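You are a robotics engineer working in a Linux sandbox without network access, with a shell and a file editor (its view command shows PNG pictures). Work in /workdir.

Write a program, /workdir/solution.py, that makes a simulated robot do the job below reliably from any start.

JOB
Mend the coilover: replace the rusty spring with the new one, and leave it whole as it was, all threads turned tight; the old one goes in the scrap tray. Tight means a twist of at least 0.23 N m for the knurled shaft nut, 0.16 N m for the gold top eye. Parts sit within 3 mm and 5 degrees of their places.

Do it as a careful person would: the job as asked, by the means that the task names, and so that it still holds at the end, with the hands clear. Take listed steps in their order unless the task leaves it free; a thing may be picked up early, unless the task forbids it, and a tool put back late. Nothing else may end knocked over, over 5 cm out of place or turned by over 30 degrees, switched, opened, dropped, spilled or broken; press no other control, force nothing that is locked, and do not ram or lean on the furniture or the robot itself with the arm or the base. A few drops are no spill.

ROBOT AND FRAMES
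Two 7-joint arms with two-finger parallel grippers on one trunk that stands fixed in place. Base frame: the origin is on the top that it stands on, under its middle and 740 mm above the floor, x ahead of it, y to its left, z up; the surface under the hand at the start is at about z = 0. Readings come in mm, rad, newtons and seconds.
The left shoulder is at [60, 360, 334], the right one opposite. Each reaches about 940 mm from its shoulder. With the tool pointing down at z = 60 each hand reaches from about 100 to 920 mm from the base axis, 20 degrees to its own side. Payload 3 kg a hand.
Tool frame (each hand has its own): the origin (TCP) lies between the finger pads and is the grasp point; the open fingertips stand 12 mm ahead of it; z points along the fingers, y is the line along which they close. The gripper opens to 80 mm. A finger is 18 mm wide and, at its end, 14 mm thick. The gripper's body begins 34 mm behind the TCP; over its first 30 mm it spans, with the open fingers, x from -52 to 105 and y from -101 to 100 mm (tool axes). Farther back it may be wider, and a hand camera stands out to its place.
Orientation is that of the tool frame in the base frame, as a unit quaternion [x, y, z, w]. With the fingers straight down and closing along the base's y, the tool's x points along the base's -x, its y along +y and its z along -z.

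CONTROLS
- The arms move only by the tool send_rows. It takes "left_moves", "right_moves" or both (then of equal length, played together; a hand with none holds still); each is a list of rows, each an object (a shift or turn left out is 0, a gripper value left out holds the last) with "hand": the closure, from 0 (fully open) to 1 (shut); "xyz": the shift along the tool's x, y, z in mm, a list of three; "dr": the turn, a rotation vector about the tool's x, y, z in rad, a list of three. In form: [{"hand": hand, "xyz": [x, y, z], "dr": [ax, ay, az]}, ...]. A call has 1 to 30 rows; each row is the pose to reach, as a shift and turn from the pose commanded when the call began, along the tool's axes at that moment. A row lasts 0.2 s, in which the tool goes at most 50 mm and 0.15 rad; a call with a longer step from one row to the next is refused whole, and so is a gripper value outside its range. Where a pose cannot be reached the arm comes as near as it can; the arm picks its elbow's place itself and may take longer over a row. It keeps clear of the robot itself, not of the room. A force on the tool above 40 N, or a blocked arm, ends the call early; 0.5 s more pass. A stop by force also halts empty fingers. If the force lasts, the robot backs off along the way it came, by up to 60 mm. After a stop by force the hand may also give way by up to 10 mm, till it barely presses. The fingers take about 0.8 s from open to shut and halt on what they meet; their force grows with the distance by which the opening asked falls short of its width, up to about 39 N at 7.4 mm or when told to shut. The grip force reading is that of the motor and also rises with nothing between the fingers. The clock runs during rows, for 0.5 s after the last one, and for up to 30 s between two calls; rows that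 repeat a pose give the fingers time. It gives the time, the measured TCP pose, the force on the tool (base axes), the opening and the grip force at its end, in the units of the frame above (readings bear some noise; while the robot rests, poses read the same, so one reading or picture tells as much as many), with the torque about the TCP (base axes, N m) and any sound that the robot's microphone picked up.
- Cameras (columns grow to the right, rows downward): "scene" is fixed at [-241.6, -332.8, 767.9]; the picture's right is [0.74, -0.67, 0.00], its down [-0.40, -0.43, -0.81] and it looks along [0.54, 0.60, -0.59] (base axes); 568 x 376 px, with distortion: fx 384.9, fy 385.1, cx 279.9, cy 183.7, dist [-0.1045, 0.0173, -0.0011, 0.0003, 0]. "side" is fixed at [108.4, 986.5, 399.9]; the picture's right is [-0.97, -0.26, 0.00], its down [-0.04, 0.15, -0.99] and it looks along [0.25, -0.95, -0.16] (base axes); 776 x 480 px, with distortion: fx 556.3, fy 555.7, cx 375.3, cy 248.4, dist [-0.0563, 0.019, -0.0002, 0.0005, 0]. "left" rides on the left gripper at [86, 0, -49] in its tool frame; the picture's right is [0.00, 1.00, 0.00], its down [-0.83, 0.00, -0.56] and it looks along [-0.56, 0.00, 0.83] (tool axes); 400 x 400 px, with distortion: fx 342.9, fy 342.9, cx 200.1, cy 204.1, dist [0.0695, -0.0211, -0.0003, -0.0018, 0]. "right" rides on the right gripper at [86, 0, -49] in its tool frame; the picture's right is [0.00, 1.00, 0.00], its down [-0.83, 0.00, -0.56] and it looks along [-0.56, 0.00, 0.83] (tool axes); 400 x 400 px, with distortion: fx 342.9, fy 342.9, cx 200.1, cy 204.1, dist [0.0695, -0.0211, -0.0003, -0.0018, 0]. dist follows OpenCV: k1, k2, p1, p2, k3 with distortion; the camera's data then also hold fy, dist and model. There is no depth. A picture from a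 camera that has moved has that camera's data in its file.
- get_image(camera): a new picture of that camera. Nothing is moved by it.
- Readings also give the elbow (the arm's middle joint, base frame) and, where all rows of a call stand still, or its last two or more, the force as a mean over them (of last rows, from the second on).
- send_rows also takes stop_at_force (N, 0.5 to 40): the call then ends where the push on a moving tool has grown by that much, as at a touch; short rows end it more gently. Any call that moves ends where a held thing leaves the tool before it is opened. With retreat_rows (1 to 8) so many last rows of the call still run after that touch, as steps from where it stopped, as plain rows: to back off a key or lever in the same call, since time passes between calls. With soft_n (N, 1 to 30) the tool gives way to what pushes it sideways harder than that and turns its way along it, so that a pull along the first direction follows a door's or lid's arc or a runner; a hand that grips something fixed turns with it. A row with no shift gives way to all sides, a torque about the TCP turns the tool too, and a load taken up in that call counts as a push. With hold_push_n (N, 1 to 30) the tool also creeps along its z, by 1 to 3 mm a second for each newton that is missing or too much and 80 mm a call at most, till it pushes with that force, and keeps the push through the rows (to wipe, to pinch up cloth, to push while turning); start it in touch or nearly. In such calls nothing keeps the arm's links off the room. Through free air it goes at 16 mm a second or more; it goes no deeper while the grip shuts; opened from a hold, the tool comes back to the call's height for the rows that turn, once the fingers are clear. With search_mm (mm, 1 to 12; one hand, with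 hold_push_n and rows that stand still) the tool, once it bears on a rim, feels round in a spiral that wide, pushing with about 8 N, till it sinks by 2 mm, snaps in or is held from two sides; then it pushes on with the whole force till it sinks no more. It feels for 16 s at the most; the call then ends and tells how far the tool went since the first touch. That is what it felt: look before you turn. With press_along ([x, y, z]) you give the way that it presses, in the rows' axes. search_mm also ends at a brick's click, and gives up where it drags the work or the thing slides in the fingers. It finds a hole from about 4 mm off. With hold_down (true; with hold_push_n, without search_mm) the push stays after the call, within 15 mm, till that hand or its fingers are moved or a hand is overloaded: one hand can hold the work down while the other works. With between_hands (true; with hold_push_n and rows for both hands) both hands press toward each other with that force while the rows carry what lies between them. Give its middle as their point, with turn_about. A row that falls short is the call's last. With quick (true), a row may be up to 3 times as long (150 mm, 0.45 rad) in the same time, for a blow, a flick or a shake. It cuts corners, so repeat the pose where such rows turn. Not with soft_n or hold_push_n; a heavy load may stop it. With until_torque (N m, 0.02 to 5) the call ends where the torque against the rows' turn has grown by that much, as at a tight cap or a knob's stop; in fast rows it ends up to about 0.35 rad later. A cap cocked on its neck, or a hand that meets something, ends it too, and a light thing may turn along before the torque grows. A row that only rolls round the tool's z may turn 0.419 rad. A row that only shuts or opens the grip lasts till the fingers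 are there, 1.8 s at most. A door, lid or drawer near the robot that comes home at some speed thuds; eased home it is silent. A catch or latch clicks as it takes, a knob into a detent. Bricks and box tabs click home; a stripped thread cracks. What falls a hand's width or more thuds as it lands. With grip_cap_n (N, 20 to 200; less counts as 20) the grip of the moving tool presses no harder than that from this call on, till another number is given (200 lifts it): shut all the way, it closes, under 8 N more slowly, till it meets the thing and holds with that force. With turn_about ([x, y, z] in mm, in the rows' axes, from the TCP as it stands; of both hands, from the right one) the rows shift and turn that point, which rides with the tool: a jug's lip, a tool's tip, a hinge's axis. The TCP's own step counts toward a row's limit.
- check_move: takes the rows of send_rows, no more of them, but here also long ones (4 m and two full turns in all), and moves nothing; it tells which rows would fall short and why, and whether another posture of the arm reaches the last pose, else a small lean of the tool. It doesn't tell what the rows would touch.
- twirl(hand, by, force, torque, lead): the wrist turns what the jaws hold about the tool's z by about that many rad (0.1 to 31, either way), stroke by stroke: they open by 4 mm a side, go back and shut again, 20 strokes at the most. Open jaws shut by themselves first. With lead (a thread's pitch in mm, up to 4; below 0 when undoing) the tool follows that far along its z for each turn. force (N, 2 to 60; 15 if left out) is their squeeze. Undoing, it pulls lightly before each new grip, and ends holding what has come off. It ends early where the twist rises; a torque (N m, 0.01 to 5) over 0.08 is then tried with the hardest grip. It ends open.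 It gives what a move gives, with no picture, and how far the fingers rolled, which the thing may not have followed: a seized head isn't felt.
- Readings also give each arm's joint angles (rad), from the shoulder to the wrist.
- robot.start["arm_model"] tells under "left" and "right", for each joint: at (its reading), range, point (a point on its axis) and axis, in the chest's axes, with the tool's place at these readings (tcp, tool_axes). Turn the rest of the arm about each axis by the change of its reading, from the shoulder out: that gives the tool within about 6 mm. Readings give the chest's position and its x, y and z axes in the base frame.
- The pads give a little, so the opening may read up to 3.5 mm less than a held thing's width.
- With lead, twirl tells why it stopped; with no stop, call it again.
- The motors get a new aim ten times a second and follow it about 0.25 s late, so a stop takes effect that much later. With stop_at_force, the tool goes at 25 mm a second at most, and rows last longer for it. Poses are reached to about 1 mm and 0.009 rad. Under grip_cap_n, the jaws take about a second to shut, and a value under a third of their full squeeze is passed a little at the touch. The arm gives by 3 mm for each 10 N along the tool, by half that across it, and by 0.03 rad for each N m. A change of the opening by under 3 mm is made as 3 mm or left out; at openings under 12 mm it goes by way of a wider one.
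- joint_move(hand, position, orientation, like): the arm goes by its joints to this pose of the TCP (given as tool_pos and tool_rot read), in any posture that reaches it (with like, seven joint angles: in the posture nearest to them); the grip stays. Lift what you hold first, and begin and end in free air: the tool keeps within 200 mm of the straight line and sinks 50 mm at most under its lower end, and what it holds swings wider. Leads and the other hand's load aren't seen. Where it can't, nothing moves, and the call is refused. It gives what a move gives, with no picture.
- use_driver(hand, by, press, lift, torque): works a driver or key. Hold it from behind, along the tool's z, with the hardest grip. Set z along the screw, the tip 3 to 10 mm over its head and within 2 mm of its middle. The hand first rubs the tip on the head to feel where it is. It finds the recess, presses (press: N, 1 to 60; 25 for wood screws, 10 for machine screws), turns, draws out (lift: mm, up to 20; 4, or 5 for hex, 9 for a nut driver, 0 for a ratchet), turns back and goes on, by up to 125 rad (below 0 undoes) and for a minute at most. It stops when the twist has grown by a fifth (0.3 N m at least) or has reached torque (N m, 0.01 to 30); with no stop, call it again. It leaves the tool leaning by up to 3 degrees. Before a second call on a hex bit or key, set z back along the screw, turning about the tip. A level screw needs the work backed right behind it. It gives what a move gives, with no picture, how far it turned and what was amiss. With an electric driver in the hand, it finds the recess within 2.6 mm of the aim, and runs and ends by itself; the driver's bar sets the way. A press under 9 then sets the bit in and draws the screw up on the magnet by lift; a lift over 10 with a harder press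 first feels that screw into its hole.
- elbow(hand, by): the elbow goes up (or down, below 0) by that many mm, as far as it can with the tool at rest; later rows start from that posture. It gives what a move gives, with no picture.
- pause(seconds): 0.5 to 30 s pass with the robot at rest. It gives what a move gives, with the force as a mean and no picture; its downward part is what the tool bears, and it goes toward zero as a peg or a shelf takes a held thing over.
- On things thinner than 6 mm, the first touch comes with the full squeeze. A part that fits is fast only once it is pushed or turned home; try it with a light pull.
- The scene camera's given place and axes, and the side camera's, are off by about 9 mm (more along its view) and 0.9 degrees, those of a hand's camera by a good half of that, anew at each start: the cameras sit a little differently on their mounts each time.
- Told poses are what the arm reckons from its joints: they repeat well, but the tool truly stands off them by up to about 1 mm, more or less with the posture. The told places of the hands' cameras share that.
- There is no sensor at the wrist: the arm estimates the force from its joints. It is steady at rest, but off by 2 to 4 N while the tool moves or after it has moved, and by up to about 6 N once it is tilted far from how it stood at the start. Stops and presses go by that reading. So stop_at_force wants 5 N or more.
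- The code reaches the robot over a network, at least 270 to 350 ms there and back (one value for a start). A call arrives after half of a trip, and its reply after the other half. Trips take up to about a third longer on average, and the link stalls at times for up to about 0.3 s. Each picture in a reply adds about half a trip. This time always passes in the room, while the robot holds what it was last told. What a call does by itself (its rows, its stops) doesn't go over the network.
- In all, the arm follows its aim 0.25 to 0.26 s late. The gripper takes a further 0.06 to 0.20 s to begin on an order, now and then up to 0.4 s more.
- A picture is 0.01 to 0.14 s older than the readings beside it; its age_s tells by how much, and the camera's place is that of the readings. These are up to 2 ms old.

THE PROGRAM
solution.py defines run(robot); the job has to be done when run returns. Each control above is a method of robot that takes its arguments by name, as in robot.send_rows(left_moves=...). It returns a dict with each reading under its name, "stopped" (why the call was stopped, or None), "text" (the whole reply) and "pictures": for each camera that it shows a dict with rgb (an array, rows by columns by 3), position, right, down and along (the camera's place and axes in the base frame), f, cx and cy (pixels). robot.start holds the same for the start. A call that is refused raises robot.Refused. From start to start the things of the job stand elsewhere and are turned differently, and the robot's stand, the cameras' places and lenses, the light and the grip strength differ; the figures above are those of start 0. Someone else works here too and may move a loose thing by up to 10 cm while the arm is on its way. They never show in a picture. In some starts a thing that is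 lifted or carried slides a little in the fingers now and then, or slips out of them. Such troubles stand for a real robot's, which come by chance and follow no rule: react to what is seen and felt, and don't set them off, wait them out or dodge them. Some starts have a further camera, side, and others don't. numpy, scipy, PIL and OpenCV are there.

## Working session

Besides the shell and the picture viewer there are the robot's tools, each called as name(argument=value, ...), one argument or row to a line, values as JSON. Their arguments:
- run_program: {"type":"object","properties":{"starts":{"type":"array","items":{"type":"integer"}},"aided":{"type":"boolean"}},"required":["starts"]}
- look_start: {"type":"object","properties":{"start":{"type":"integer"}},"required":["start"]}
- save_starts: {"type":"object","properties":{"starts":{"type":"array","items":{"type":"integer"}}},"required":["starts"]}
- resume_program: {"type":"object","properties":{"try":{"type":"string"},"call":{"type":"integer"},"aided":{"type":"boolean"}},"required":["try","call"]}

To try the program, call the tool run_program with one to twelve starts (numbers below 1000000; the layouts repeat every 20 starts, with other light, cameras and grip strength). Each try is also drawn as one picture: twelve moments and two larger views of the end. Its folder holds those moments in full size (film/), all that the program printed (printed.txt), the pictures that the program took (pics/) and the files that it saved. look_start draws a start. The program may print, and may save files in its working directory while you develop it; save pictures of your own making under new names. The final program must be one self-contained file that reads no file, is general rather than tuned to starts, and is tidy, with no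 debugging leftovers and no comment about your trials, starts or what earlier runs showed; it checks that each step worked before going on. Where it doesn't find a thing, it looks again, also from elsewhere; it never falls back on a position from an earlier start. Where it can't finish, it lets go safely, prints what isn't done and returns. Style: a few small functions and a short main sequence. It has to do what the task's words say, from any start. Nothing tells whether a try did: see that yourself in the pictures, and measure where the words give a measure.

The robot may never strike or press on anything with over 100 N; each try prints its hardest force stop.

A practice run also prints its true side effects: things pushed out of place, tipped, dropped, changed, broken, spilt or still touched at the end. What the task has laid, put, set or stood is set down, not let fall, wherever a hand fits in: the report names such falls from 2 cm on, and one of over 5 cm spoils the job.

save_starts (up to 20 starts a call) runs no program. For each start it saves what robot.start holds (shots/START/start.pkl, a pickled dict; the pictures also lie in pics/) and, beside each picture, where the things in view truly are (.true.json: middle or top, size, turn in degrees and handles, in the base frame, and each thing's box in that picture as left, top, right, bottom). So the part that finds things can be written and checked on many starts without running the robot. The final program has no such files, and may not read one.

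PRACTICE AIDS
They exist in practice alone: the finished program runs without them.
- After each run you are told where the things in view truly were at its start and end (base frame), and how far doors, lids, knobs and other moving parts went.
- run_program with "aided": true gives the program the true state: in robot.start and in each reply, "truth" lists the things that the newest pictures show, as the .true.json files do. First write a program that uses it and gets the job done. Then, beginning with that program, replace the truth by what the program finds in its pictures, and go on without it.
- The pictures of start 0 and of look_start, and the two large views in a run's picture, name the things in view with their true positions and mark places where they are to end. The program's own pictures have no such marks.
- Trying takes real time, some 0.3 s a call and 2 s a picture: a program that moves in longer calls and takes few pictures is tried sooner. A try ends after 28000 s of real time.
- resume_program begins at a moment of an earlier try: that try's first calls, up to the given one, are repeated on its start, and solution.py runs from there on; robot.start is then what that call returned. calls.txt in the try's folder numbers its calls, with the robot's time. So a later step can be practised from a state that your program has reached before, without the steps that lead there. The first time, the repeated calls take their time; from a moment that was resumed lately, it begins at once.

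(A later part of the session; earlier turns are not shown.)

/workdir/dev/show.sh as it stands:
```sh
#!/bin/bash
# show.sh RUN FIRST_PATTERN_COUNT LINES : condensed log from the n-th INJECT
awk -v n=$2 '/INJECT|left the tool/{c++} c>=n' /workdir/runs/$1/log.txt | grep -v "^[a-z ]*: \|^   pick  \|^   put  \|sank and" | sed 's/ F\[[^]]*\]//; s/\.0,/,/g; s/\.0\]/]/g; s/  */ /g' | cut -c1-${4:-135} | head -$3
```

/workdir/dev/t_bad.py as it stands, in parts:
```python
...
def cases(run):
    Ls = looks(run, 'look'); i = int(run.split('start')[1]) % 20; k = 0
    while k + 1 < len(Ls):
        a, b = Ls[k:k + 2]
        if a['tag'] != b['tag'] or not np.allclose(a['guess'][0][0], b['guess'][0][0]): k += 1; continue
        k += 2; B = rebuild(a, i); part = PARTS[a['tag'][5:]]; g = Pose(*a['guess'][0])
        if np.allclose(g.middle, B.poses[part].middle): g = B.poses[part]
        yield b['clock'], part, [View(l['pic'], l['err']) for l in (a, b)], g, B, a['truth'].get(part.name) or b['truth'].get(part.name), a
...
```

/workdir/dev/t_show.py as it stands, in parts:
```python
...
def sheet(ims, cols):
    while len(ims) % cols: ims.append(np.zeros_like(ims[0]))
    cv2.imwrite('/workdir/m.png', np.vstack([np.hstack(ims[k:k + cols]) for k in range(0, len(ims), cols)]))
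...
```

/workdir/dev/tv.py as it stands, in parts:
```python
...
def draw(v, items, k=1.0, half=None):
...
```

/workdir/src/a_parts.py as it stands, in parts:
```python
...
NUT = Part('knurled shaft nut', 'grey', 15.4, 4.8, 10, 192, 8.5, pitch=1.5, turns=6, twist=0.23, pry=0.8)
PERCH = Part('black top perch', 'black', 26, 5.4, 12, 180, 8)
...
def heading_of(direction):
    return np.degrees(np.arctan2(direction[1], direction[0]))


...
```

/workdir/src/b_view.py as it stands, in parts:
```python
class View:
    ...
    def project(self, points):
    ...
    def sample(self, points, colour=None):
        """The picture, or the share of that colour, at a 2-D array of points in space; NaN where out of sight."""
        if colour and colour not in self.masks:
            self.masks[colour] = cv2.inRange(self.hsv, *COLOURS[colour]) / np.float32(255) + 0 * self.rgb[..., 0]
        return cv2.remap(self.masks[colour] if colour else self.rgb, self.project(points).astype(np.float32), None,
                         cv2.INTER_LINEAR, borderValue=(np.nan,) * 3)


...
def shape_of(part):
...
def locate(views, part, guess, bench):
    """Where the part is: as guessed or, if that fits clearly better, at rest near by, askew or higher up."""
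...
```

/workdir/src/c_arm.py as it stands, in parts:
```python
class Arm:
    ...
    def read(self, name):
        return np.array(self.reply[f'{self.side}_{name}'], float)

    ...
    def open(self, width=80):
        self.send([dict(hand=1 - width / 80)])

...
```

```bash
cd /workdir; grep -n "grip_cap\|def close\|def grip" -A3 runs/024_start205/solution.py | head -30; grep -B3 -A3 "left the tool" runs/024_start205/log.txt | cut -c1-170 | head -40; ls -la --time-style=full-iso runs/024_start205/log.txt runs/034_start205/log.txt runs/027_start200/log.txt
```

```text
293:    def close(self):
294-        self.send([dict(hand=1)])
295-
296-    def skeleton(self, joints):
--
442:    def grip_at(self, part, pos, arms, choice):
443-        """The first arm and tool axes that leave good room round the part there, else the tightest fit."""
444-        posts = self.posts(without=part)
445-        for wanted in (16, 7, 0, -7):
--
516:    def grip_for(self, part, pose, goal):
517-        """The arm and the tool axes with which to take the part from its pose towards the goal."""
518-        bench = self.bench
519-        if bench.on_damper(pose):
--
786:def close(self):
787-    p = self.pos; _close(self)
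788-    if self.pos[2] > 150 and apart(p, self.pos) > 0.9: print('      close shift', self.pos - p, desc(self.rot))
789-Arm.close = close
find rusty spring tray (array([ 438., -119.,    4.]), 180, False) t632 r [ 437.9 -118.4  175.6] 180/0 w72.5 g0 F[-0.9  0.4 -1.5]
find new spring damper (array([329., 255.,   0.]), -34, False) t643 r [329.9 272.6 168.3] 270/20 w72.5 g0 F[-0.8 -0.3 -1.1]
   pick  t656 r [328.4 254.5  59.9] 270/20 w51.1 g37 F[-1.5 -1.  -2. ] [([329.0, 255.0, 52.0], -34.0, 0)]
      STOP t658 [329.5 254.8 218.2] stopped in row 6 (right hand): the held thing left the tool; the commanded pose is now the measured one ['heard: thud']
   put RETRY it slipped out of the fingers t658 r [329.5 254.8 218.2] 270/20 w41.2 g0 F[-1.6 -0.4 -0.8] [([364.0, 226.0, 25.0], -53.0, 91)]
new spring: it slipped out of the fingers
   let_go  t661 r [329.3 254.9 257.9] 270/20 w73.2 g0 F[-0.5  0.2 -0.5] [([365.0, 224.0, 25.0], -51.0, 90)]
--
   slide_on  t985 r [368.5 115.8 150.4] 90/72 w52.1 g38 F[-0.7 -1.1 -1.3] [([369.0, 118.0, 121.0], -87.0, 1)]
   put  t987 r [368.4 115.9 150.1] 90/72 w78.1 g0 F[-0.7 -0.8  0.1] [([368.0, 121.0, 106.0], -87.0, 0)]
find yellow main spring damper (array([368., 121.,  66.]), -87, False) t997 r [368.3  63.5 249.2] 90/72 w78.1 g0 F[-1.4 -2.  -1.6]
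      STOP t1010 [368.5 117.9 197.1] stopped in row 11 (right hand): the held thing left the tool; the commanded pose is now the measured one []
   pick RETRY it slipped out of the fingers t1010 r [368.5 117.9 197.1] 90/72 w18.0 g0 F[-1.1 -2.1 -3.3] [([367.0, 120.0, 106.0], -91.0, 0)]
yellow main spring: it slipped out of the fingers
   let_go  t1013 r [368.3 117.5 237.3] 90/72 w77.5 g0 F[-0.5 -0.4 -0.5] [([367.0, 120.0, 106.0], -91.0, 0)]
--
   slide_on  t2147 r [368.2 119.5 190.4] 270/0 w50.8 g37 F[-0.9  1.  -1. ] [([369.0, 120.0, 182.0], -88.0, 0)]
   put  t2149 r [368.2 119.5 190.5] 270/0 w73.8 g0 F[-0.9  1.1 -0.4] [([369.0, 120.0, 168.0], -88.0, 0)]
find black top perch damper (array([369., 120., 162.]), -88, False) t2156 r [369.1 120.3 319.2] 270/0 w73.8 g0 F[-1.   0.6 -1.9]
      STOP t2171 [369.4 119.3 236.3] stopped in row 10 (right hand): the held thing left the tool; the commanded pose is now the measured one []
   pick RETRY it slipped out of the fingers t2171 r [369.4 119.3 236.3] 270/0 w16.7 g0 F[-1.2  0.6 -2.2] [([369.0, 120.0, 168.0], -96.0, 0)]
black top perch: it slipped out of the fingers
   let_go  t2174 r [369.3 119.1 276.3] 270/0 w74.4 g0 F[-1.9  1.4 -2.6] [([369.0, 120.0, 168.0], -96.0, 0)]
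--
find knurled shaft nut damper (array([368., 120., 192.]), -92, False) t2386 r [369.3 119.7 346.6] 270/0 w52.1 g0 F[-0.2  1.6 -2.7]
find gold top eye damper (array([261., 199.,   0.]), -90, False) t2392 r [260.6 199.3 185.1] 270/0 w52.1 g0 F[-1.2  1.7 -1.2]
   pick  t2406 r [261.1 198.2  67.6] 270/0 w13.6 g38 F[-0.5  0.6 -2.7] [([262.0, 198.0, 59.0], -90.0, 0)]
      STOP t2408 [260.6 197.6 185.1] stopped in row 4 (right hand): the held thing left the tool; the commanded pose is now the measured one []
   put RETRY it slipped out of the fingers t2408 r [260.6 197.6 185.1] 270/0 w0.0 g29 F[-2.2  0.9 -0.7] [([101.0, 139.0, 17.0], -91.0, 93)]
gold top eye: it slipped out of the fingers
   let_go  t2411 r [260.3 197.5 224.6] 270/0 w46.5 g0 F[-0.4  0.6 -2.9] [([98.0, 132.0, 14.0], 52.0, 81)]
-rw-r--r-- 1 agent agent 39258 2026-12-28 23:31:27.585242246 +0000 runs/024_start205/log.txt
-rw-r--r-- 1 agent agent  9289 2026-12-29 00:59:20.737563417 +0000 runs/027_start200/log.txt
-rw-r--r-- 1 agent agent  9822 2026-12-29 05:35:04.204130116 +0000 runs/034_start205/log.txt
```

```bash
cd /workdir
cat dev/vis.py | head -30; cat > dev/t_flip.py <<'E'
from t_bad import *
ims = []
for run, clocks in (('036_start208', (489, 1217, 1059)), ('036_start211', (1746,)), ('034_start204', ())):
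    for clock, part, W, g, B, t, a in cases('../runs/' + run):
        if any(abs(clock - x) < 1.5 for x in clocks) or (not clocks and part in (NUT, PERCH) and t and clock > 900 and t['centre'][2] < 20):
            v = W[0]; im = np.clip(v.picture['rgb'][..., ::-1] * (115 / np.median(v.picture['rgb'])), 0, 255).astype(np.uint8)
            c = v.project(np.array(t['centre'], float)).astype(int); h = 100
            ims.append(cv2.resize(im[c[1] - h:c[1] + h, c[0] - h:c[0] + h], None, fx=2, fy=2, interpolation=cv2.INTER_CUBIC)); print(run, clock, part.name, t['tilt'])
sheet(ims, 3)
E
cd dev; python3 t_flip.py
```

```text
import pickle, glob, sys, time
def src(*names): return ''.join(open(f'/workdir/src/{n}.py').read() for n in names)
def looks(folder, tag=None):
    import cv2
    out = []
    with open(folder + '/looks.pkl', 'rb') as f:
        while True:
            try: d = pickle.load(f)
            except EOFError: return out
            if tag is None or d['tag'].startswith(tag):
                d['pic']['rgb'] = cv2.imdecode(d['pic']['rgb'], 1); out.append(d)
036_start208 489.2 white spring seat 0
036_start208 1059.8 white spring seat 180
036_start208 1217.8 white spring seat 180
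036_start211 1746.5 knurled shaft nut 180
034_start204 936.9 black top perch 0
034_start204 980.5 knurled shaft nut 0
```

View /workdir/m.png

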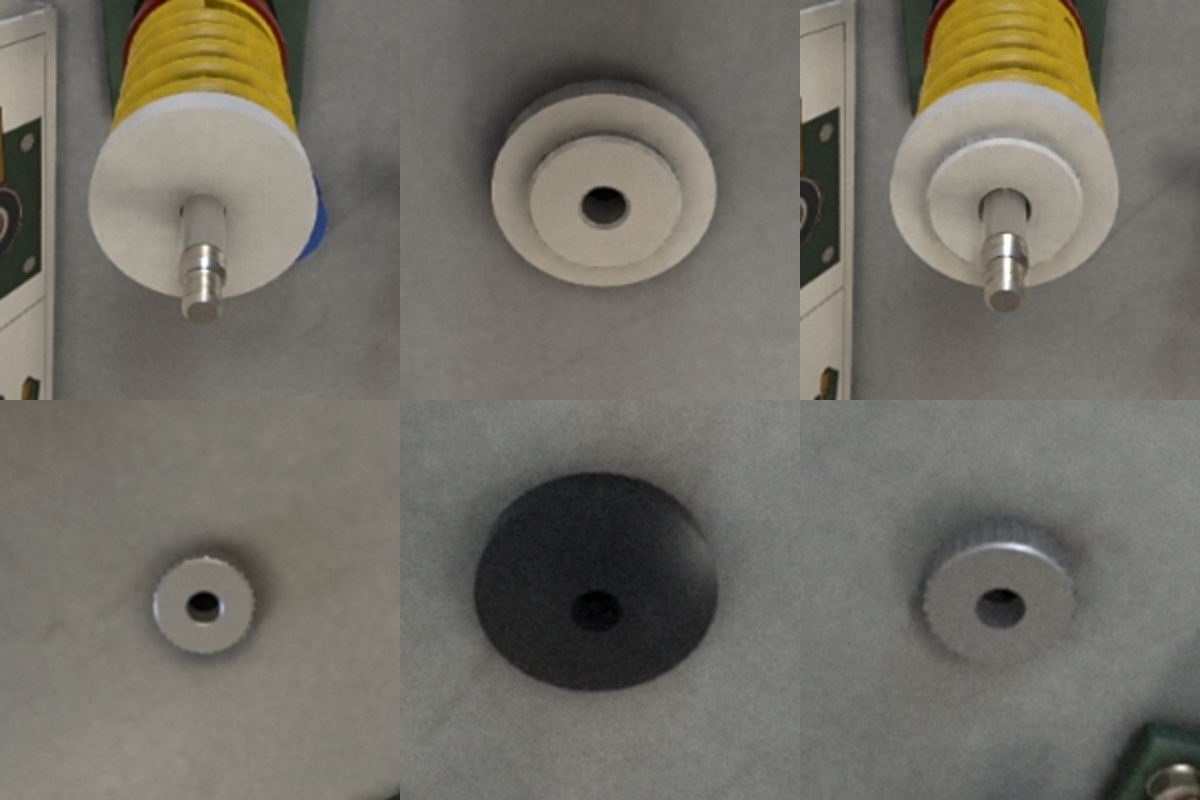

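```bash
cd /workdir; cat > dev/stats.py <<'E'
import re, sys, glob, collections, numpy as np
G = collections.defaultdict(list); F = collections.defaultdict(list)
for pat in sys.argv[1:]:
  for f in glob.glob(f'/workdir/runs/{pat}/log.txt'):
    for l in open(f):
        m = re.match(r'look (\w+) t\d+ (\w)\S+ ([\d.]+) \[.*?\] tilt \d+ err \[(.*?)\]', l)
        if m:
            e = np.linalg.norm(np.array(m[4].split(), float)); (G if e < 9 else F)[m[1]].append(float(m[3]))
for k in G: print(k, len(G[k]), 'true', np.percentile(G[k], [0, 3, 10, 50]).round(2), 'false', len(F[k]), np.sort(F[k])[-5:])
E
python3 dev/stats.py '027*' '034*' '036*'; grep -c "did not catch" runs/027*/log.txt runs/034*/log.txt | tr '\n' ' '; dev/show.sh 036_start214 1 200 150 | grep -v "^ STOP" | awk 'NR<14'; tail -8 runs/036_start214/log.txt | cut -c1-150
```

```text
eye 77 true [0.37 0.38 0.41 0.49] false 20 [0.65 0.66 0.66 0.66 0.67]
nut 69 true [0.48 0.52 0.54 0.68] false 11 [0.65 0.75 0.76 0.77 0.81]
perch 49 true [0.49 0.5  0.56 0.62] false 0 []
washer 45 true [0.51 0.57 0.58 0.63] false 0 []
seat 64 true [0.63 0.66 0.67 0.85] false 4 [0.1  0.23 0.37 0.86]
main 53 true [0.5  0.63 0.65 0.71] false 1 [0.37]
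coupler 53 true [0.43 0.45 0.47 0.64] false 0 []
rusty 50 true [0.28 0.37 0.4  0.51] false 2 [0.07 0.23]
new 37 true [0.48 0.49 0.52 0.64] false 0 []
runs/027_start200/log.txt:0 runs/027_start201/log.txt:0 runs/027_start203/log.txt:0 runs/034_start204/log.txt:0 runs/034_start205/log.txt:0 runs/034_start207/log.txt:0 runs/034_start209/log.txt:0 runs/034_start210/log.txt:0 runs/034_start216/log.txt:0  INJECT eye [256.6 19.3 294.2]
look eye t204 r270/0 0.51 [255. -15.4 21.4] tilt 81 err [102. -82.4 12.4] tt 99 dh -53 BAD
look eye t223 r255/35 0.68 [154.1 67.2 9.8] tilt 99 err [1.1 0.2 0.8] tt 99 dh 0 
 plan eye table r146/0 > [160 60 0] 15/0
 pick RAISED something is in the way of the fingers t240 r146/0 [147.1 58. 35.1] w51.6 [([153, 67, 9], 145, 99)]
look eye t255 r255/35 0.57 [154. 67.2 9.8] tilt 99 err [1. 0.2 0.8] tt 99 dh -1 
 plan eye table r203/0 > [160 60 0] 180/0
look eye t290 r150/0 0.55 [157.6 57.1 9.8] tilt 99 err [-0.4 1.1 0.8] tt 99 dh -2 
 plan eye table r305/0 > [ 320 -160 0] 60/0
 pick RAISED something is in the way of the fingers t308 r305/0 [146.7 50.4 35.3] w52.5 [([157, 56, 9], 127, 99)]
look eye t321 r255/35 0.58 [158.8 56.4 9.8] tilt 99 err [0.8 0.4 0.8] tt 99 dh 0 
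 plan eye table r307/0 > [ 320 -160 0] 60/0
 pick RAISED something is in the way of the fingers t336 r307/0 [149.5 49.2 35.2] w52.0 [([158, 56, 9], 127, 98)]
  plan washer table r270/0 > [ 340 -100    0] 330/0
   pick  t1042 r270/0 [268.7  20.2 238.1] w41.3 F[-1.9  0.4  0.3] [([269.0, 20.0, 229.0], -90.0, 0)]
      INJECT washer [297.8 -28.7 325.4]
bronze thrust washer: it slipped out of the fingers
look washer t1059 r270/0 0.13 [273.2   1.6  32.1] tilt 78 err None None  
look washer t1080 r300/0 0.53 [391.2 -20.8   4. ] tilt 0 err None None  BAD
  plan washer table RAISED there is no way to take the bronze thrust washer from where it lies
Not done: there is no way to take the bronze thrust washer from where it lies.
```

```bash
cd /workdir; cat > dev/t_ortho2.py <<'E'
from t_bad import *
# rectified pictures of the plate at the height of the bolt heads
ims = []
for clock, part, W, g, B, t, a in cases('../runs/036_start202'):
    if any(abs(clock - x) < 1.5 for x in (1372, 1454)):
        v = W[1]
        for z in (8, 14):
            P = np.stack(np.meshgrid(np.arange(-60, 60, .3), np.arange(100, -100, -.3), [z]), -1)[:, :, 0] + B.axis
            v.rgb = v.picture['rgb'].astype(np.float32); im = np.nan_to_num(v.sample(P))[..., ::-1]; im = np.clip(im * 115 / np.median(v.picture['rgb']), 0, 255).astype(np.uint8).copy()
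            for k in range(-60, 61, 20): cv2.line(im, (int((k + 60) / .3), 0), (int((k + 60) / .3), 700), (255, 0, 0), 1)
            for k in range(-100, 101, 20): cv2.line(im, (0, int((100 - k) / .3)), (400, int((100 - k) / .3)), (255, 0, 0), 1)
            ims.append(im)
        print(v.origin - B.axis)
sheet(ims, 4)
E
cd dev; python3 t_ortho2.py
```

```text
[-53.4  62.1 306.1]
[-19.5  27.7 306.5]
```

View /workdir/m.png

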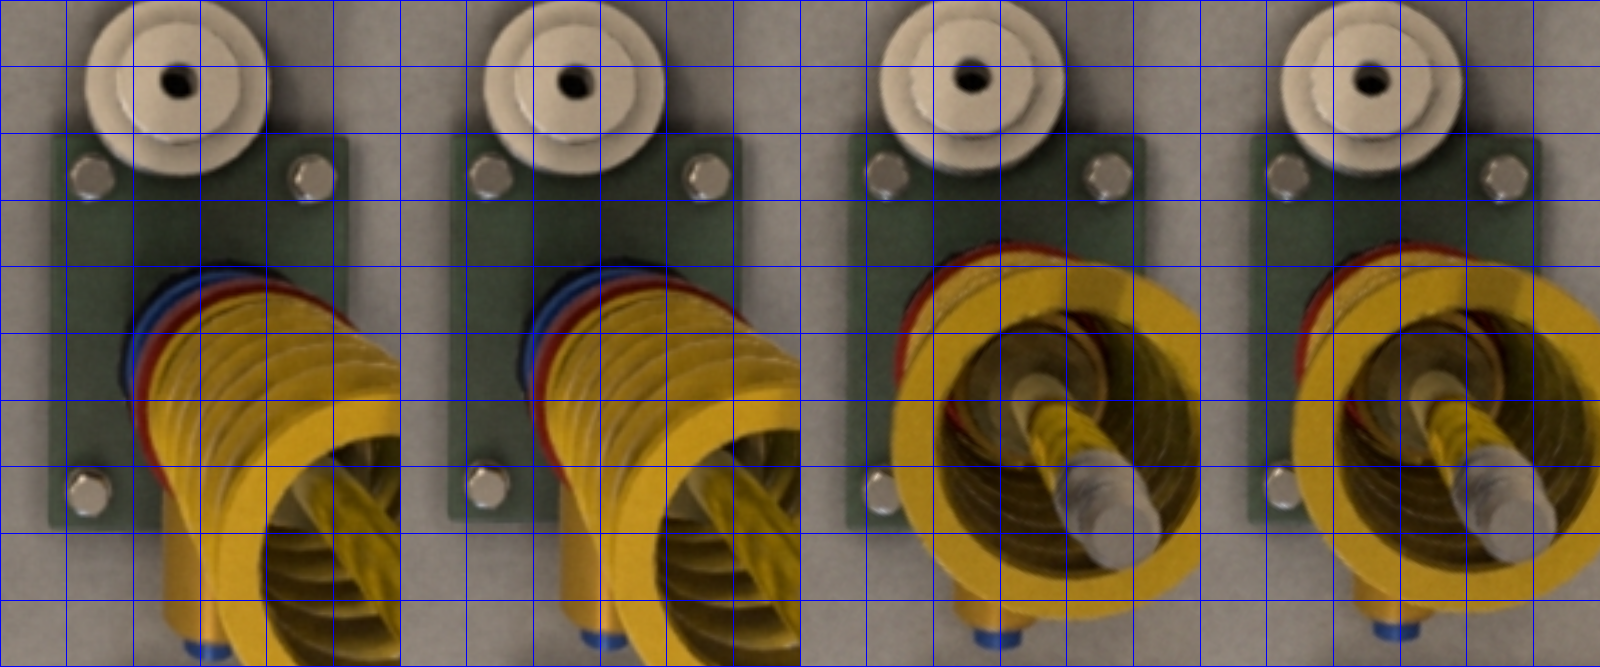

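```bash
cd /workdir; grep -h "^look \(nut\|eye\)" runs/036_*/log.txt | awk '{ if ($5+0>0.45) print }' | python3 -c "
import sys,re,numpy as np
seen=set()
for l in sys.stdin:
    m=re.search(r'\[(.*?)\] tilt (\d+) err (\[(.*?)\]|None)',l); p=np.array(m[1].split(),float)
    if m[4] and np.linalg.norm(np.array(m[4].split(),float))>9:
        k=(l.split()[1],)+tuple((p//20).astype(int))
        if k not in seen: seen.add(k); print(re.sub(' +',' ',l.strip()))
"; grep -h survey runs/036_start20[68]/log.txt runs/036_start214/log.txt| cut -c1-60; grep -B1 -A12 "INJECT nut" runs/036_start206/log.txt | sed 's/ F\[[^]]*\]//; s/  */ /g' | cut -c1-140 | head -30
cat > dev/t_why.py <<'E'
from t_bad import *
for clock, part, W, g, B, t, a in cases(sys.argv[1]):
    if abs(clock - float(sys.argv[2])) < 1.5:
        f = locate(W, part, g, B); print(f.pose.middle, 'axis', B.axis, 'tray', B.tray.middle, heading_of(B.tray.rot[:, 0]), 'leaflet', B.leaflet.middle, {p.name[-6:]: q.middle for p, q in B.poses.items() if q.middle[2] < 45})
        sheet([draw(v, [(shape_of(part), f.pose)], 1.3) for v in W], 2)
E
cd dev; python3 t_why.py ../runs/036_start214 1080
```

```text
look nut t2550 l120/20 0.75 [210.7 49.3 5. ] tilt 0 err [-8.3 8.3 0. ] tt 0 BAD
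look eye t3941 r255/20 0.58 [306. 101.6 105.9] tilt 13 err [ 204. -132.4 91.9] tt 81 dh -25 BAD
look eye t3979 r240/20 0.56 [308.2 99.7 107.4] tilt 11 err [ 206.2 -134.3 93.4] tt 81 dh -10 BAD
look eye t204 r270/0 0.51 [255. -15.4 21.4] tilt 81 err [102. -82.4 12.4] tt 99 dh -53 BAD
look nut t928 r225/0 0.65 [277.5 12.5 210.6] tilt 58 err [175.5 40.5 205.6] tt 0 BAD
look nut t943 r225/0 0.63 [281.1 14.4 200. ] tilt 51 err [179.1 42.4 195. ] tt 0 BAD
survey t52 [318.  168.8] err [-0.  -1.2] tray [5.3 0.7] new 
survey t52 [317.1 118.7] err [-0.9 -1.3] tray [-1.7 -1.2] ne
survey t56 [269.3  20.1] err [1.3 0.1] tray [-0.6  0.4] new 
 pick t351 r0/0 [318.2 169.6 237.4] w28.9 [([318.0, 170.0, 229.0], 1.0, 0)]
 INJECT nut [301.7 155.8 325.9]
 STOP t358 [301.6 155.9 325.8] ['heard: thud, thud']
knurled shaft nut: it slipped out of the fingers
look nut t367 r270/0 0.39 [316.5 149.3 197. ] tilt 0 err None None BAD
look nut t373 r285/0 0.36 [325.4 148.9 197. ] tilt 0 err None None BAD
 plan nut table r270/0 > [220 80 0] 210/0
 pick RAISED the fingers did not get it squarely t385 r270/0 [325.6 148.4 204.6] w0.0 []
knurled shaft nut: the fingers did not get it squarely
look nut t394 r225/0 0.50 [331.6 143.6 250.6] tilt 28 err None None BAD
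look nut t399 r225/0 0.50 [339.6 142.7 281.2] tilt 31 err None None BAD
look nut t405 r225/0 0.47 [357.4 149. 281.2] tilt 31 err None None BAD
look nut t431 l30/0 0.43 [503.1 437.9 14.2] tilt 70 err None None BAD
 plan nut table l350/50 > [380 20 0] 345/-21
[391.2 -20.8   4. ] axis [268.4  20.1   0. ] tray [ 442.4 -281.6    0. ] 74.6708209725651 leaflet [401.5  62.7   0. ] {'op eye': array([221.5, 297.7,  20. ]), 'ft nut': array([ 99.4, -29.5,   5. ]), ' perch': array([161. ,  20.8,   6. ]), 'spring': array([196.5, 152.1,  13. ])}
```

View /workdir/m.png

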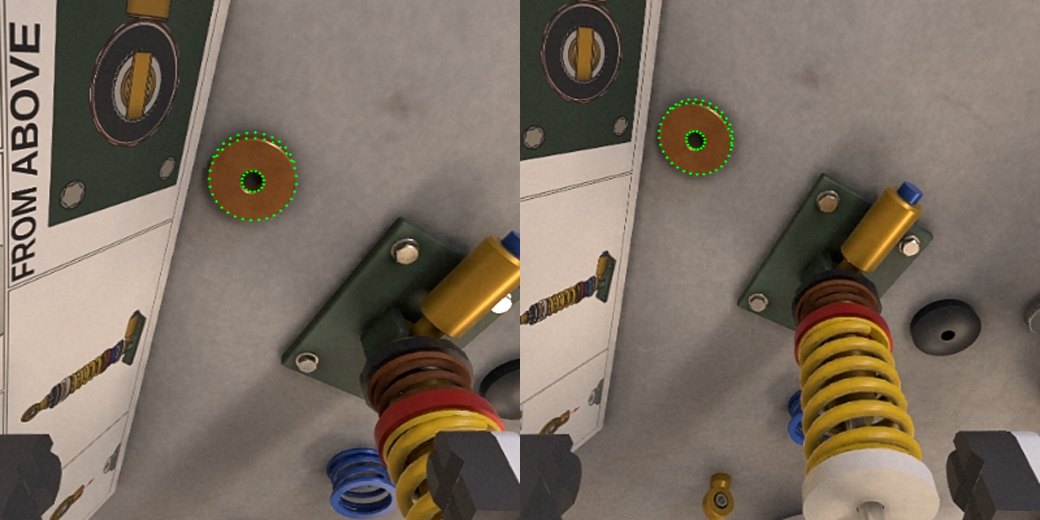

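```bash
cd /workdir; python3 - <<'E'
import re,glob
for f in sorted(glob.glob('runs/0[123]*/log.txt')):
    L=open(f).read().split('\n')
    for i,l in enumerate(L):
        if 'left the tool' in l and 'STOP' in l:
            nxt=L[i+1]; name=L[i+2].split(':')[0].split()[-2:]
            pk=next((x for x in L[i::-1][:14] if re.match(r'\s+pick  t',x) or x.startswith('find') or x.startswith('look')),'')
            tr=lambda s:(re.findall(r'\[\(\[(.*?)\], (\S+), (\d+)\)\]',s) or [''])[0]
            print(f[5:17],name[-1] if name[-1]!='spring' else name[0], nxt.split()[0], re.search(r't\d+ \[.*?\]',l)[0], 'before', (re.search(r't\d+',pk) or [''])[0], tr(pk), 'after', tr(nxt))
E
```

```text
021_start5/l perch put t378 [240.1 220.3 274.7] before t376 ('367.0, 120.0, 268.0', '-90.0', '0') after ('276.0, 204.0, 15.0', '-141.0', '171')
024_start204 washer put t926 [299.5 -59.5  61.1] before t925 ('300.0, -59.0, 10.0', '-118.0', '0') after ('300.0, -59.0, 4.0', '-118.0', '0')
024_start204 washer pick t954 [299.7 -59.7  53.9] before t942  after ('303.0, -62.0, 4.0', '-116.0', '0')
024_start205 new put t658 [329.5 254.8 218.2] before t656 ('329.0, 255.0, 52.0', '-34.0', '0') after ('364.0, 226.0, 25.0', '-53.0', '91')
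024_start205 main pick t1010 [368.5 117.9 197.1] before t997  after ('367.0, 120.0, 106.0', '-91.0', '0')
024_start205 perch pick t2171 [369.4 119.3 236.3] before t2156  after ('369.0, 120.0, 168.0', '-96.0', '0')
024_start205 eye put t2408 [260.6 197.6 185.1] before t2406 ('262.0, 198.0, 59.0', '-90.0', '0') after ('101.0, 139.0, 17.0', '-91.0', '93')
024_start206 seat pick t450 [317.6 168.7 202.1] before t437  after ('318.0, 170.0, 166.0', '-90.0', '0')
024_start206 main pick t1290 [318.3 165.7 168.7] before t1278  after ('319.0, 169.0, 106.0', '-89.0', '0')
024_start206 main pick t1442 [318.  165.  174.6] before t1430  after ('317.0, 170.0, 106.0', '-91.0', '0')
024_start206 perch pick t1918 [317.6 169.  236.8] before t1904  after ('318.0, 170.0, 168.0', '-80.0', '0')
024_start206 eye pick t2518 [359.   20.6  66.7] before t2503  after ('318.0, 27.0, 14.0', '13.0', '81')
024_start207 new put t725 [227.8 213.8 275.7] before t722 ('219.0, 217.0, 141.0', '-74.0', '0') after ('220.0, 220.0, 101.0', '-83.0', '0')
024_start207 new put t755 [219.9 216.  242.2] before t753 ('220.0, 220.0, 141.0', '-83.0', '0') after ('218.0, 219.0, 101.0', '-90.0', '0')
024_start207 main pick t878 [220.4 214.3 110.7] before t866  after ('233.0, 226.0, 40.0', '-82.0', '0')
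024_start209 eye put t161 [219.5 160.1 275. ] before t157 ('319.0, 69.0, 289.0', '0.0', '0') after ('228.0, 152.0, 50.0', '-83.0', '0')
024_start209 seat pick t449 [318.   69.4 204.7] before t435  after ('318.0, 70.0, 166.0', '-90.0', '0')
024_start209 main put t516 [440.5  76.7 145.2] before t512 ('318.0, 70.0, 303.0', '-90.0', '0') after ('339.0, 352.0, 38.0', '-137.0', '77')
024_start211 main pick t477 [368.4 115.6 189. ] before t465  after ('369.0, 119.0, 124.0', '-88.0', '0')
024_start211 rusty pick t590 [368.2 115.6  99.3] before t579  after ('368.0, 120.0, 63.0', '-90.0', '0')
024_start211 rusty put t619 [230.2 115.7 275.3] before t617 ('368.0, 120.0, 269.0', '-90.0', '1') after ('288.0, -41.0, 25.0', '-63.0', '11')
024_start211 new pick t907 [218.8 119.7 173.5] before t893  after ('218.0, 123.0, 127.0', '-163.0', '0')
024_start211 new pick t927 [218.5 122.5 175.2] before t913  after ('218.0, 125.0, 127.0', '-161.0', '0')
024_start211 eye put t2978 [280.8 220.5 245.1] before t2976 ('280.0, 220.0, 60.0', '-90.0', '0') after ('226.0, 168.0, 13.0', '83.0', '103')
034_start207 main put t858 [223.4 215.3 188.3] before t856 ('222.0, 219.0, 40.0', '-89.0', '0') after ('301.0, 282.0, 27.0', '-38.0', '91')
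036_start211 nut put t1623 [229.5  58.9 164.9] before t1621 ('230.0, 59.0, 5.0', '-74.0', '180') after ('215.0, 58.0, 6.0', '-60.0', '177')
036_start214 nut put t888 [267.2  20.6 274.7] before t885 ('269.0, 20.0, 229.0', '1.0', '0') after ('94.0, 4.0, 16.0', '-165.0', '43')
```

```bash
cd /workdir; sed -n '256,345p' runs/036_start208/log.txt | grep -v "^gold\|sank and" | sed 's/ F\[[^]]*\]//; s/\.0,/,/g; s/\.0\]/]/g; s/  */ /g' | cut -c1-128 | awk 'NR<=12 || (NR>30 && NR<62)'; cat dev/t_drop.py
```

```text
 INJECT eye [257.6 170. 295. ]
look eye t3309 r345/0 0.36 [250.3 175. 13.4] tilt 81 err [-5.7 4. -6.6] tt 0 dh -6 BAD
look eye t3319 r285/0 0.39 [255.8 170. 20. ] tilt 0 err [-0.2 -1. 0. ] tt 0 dh -5 
 plan eye damper r20/35 > [320 -40 0] 165/35
 pick t3335 r20/35 [254.5 171.4 27.9] w30.2 [([256, 172, 20], -49, 0)]
 put t3349 r165/35 [320.6 -40.1 27.3] w30.2 [([318, -39, 20], 96, 1)]
look eye t3360 r240/0 0.47 [317.3 -40.8 20. ] tilt 0 err [-0.7 -1.8 0. ] tt 0 dh -6 
 plan eye damper r270/0 > [318.1 119.7 203. ] 270/0
 pick t3373 r269/0 [317.3 -41. 27.2] w13.7 [([317, -39, 20], 89, 0)]
 put t3381 r270/0 [318.4 118.6 235.5] w13.7 [([318, 120, 228], 90, 0)]
 start t3385 r180/0 [317.3 119.7 235.4] w13.7 M 0.19 [([318, 120, 228], 1, 0)] axis [318.1 119.7]
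 STOP t3431 [318.2 120. 233.2] stopped in row 4 (right hand): the torque grew by the amount asked; the commanded pose is now the
look eye t3711 r345/0 0.38 [218.3 219.2 20. ] tilt 0 err [-0.7 -1.8 0. ] tt 0 dh -1 
 plan eye damper r89/0 > [318.4 119.7 203. ] 270/0
 pick t3726 r89/0 [217.6 219.3 27.4] w13.7 [([217, 221, 20], -91, 0)]
 put t3737 r270/0 [318.2 120.7 236.9] w13.7 [([318, 120, 228], 90, 0)]
 start t3741 r180/0 [319.3 119.8 236.6] w13.7 M 0.03 [([318, 120, 228], 0, 0)] axis [318.4 119.7]
 STOP t3790 [318.1 119.7 233.3] stopped in row 6 (right hand): the torque grew by the amount asked; the commanded pose is now th
 run_down RAISED the thread binds before its end t3790 r282/0 [318.1 119.7 233.3] w14.0 M -0.19 [([318, 120, 225], -80, 0)] axis
look eye t3797 r270/0 0.47 [318.2 119.4 223. ] tilt 0 err [ 0.2 -0.6 -2. ] tt 0 dh 0 
 plan eye damper r270/0 > [220 220 0] 345/0
 undo t3868 r0/0 [319. 120.2 237.8] w13.7 M -0.03 [([320, 120, 232], -180, 0)] axis [318.3 119.6]
 pick t3870 r0/0 [318.8 120. 252. ] w13.7 [([319, 120, 246], -180, 0)]
 put t3877 r345/0 [219.6 218.6 25.8] w13.7 [([220, 219, 20], 164, 0)]
look eye t3888 r75/0 0.39 [219.9 217. 20. ] tilt 0 err [-0.1 -2. 0. ] tt 0 dh 6 
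 plan eye damper r351/0 > [318.3 119.6 203. ] 270/0
 pick t3903 r351/0 [219.4 217.6 27.4] w13.7 [([220, 218, 20], 173, 1)]
 INJECT eye [219.5 217.3 97.5]
look eye t3919 r90/0 0.00 [231.5 208.4 26.8] tilt 20 err [129.5 -25.6 12.8] tt 81 dh 14 BAD
look eye t3941 r255/20 0.58 [306. 101.6 105.9] tilt 13 err [ 204. -132.4 91.9] tt 81 dh -25 BAD
 plan eye damper l30/60 > [320 -40 0] 165/47
 STOP t3955 [303.7 100.5 205.8] stopped in row 6 (left hand): the force on the tool passed its limit at 48 N (the readings are f
 FAIL [304.5 100.7 183.2] 30/60 at t3955 l31/61 [303.7 100.5 205.8] w52.2 [ 1. -0.1 0.2 2.7 -1.1 1.2 -0.6] None
 pick RAISED the left arm did not get there t3955 l31/61 [303.7 100.5 205.8] w52.2 [([102, 234, 14], 172, 81)]
look eye t3979 r240/20 0.56 [308.2 99.7 107.4] tilt 11 err [ 206.2 -134.3 93.4] tt 81 dh -10 BAD
 plan eye damper l62/60 > [320 -40 0] 165/49
 pick RAISED something is in the way of the fingers t3998 l62/60 [307.9 98.2 153. ] w52.2 [([102, 234, 14], 172, 81)]
look eye t4024 r210/20 0.55 [303.1 99.9 103.6] tilt 9 err [ 201.1 -134.1 89.6] tt 81 dh -50 BAD
 plan eye damper RAISED there is no way to take the gold top eye from where it lies
Not done: there is no way to take the gold top eye from where it lies.
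from t_plan import *
import copy
rng = np.random.default_rng(int(sys.argv[1])); N = 0; bad = 0
for i in [int(a) for a in sys.argv[2:]]:
    b, R, L = bench(i); b.plan_tower()
    for p, g in STEPS:
        if rng.random() < 0.35:
            saved = dict(b.poses); src = b.poses[p].middle
            rs = rests(p); rot = rs[rng.integers(len(rs))] if rng.random() < (0.7 if p.height > 20 else 0) else rs[rng.integers(1 + (p in (PERCH, SEAT)))]
            while True:
                c = (src if rng.random() < .5 else b.axis) + np.r_[rng.normal(size=2) * 70, 0]; spot = b.surface(p, c[None])[0]
                po = b.posts(p); pose = set_down(p, spot, rot)
                if spot[2] < 10 and clearance([(*spot[:2], 9, p.radius * 0.9 if level(pose) else np.hypot(p.radius, p.height / 2) * .75)], po[po[:, 3] > 10]) > -p.radius * 0.0 and clearance([(*spot[:2], 0, p.radius)], po[po[:, 3] > 10]) > 0: break
            b.poses[p] = pose; t = time.time(); N += 1
            try: o = sim(b, R, L, p, g)
            except GiveUp as e: o = ' GIVEUP'
            bad += 'LOOP' in o or 'GIVE' in o
            print(i, p.name.split()[-1][:5], p.colour, g, pose.middle - b.axis, 'tilt %d' % tilt_of(rot[:, 2]), o, '%.0fs' % (time.time() - t), flush=True)
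            b.poses = saved
        sim(b, R, L, p, g)
print(N, 'bad', bad)
```

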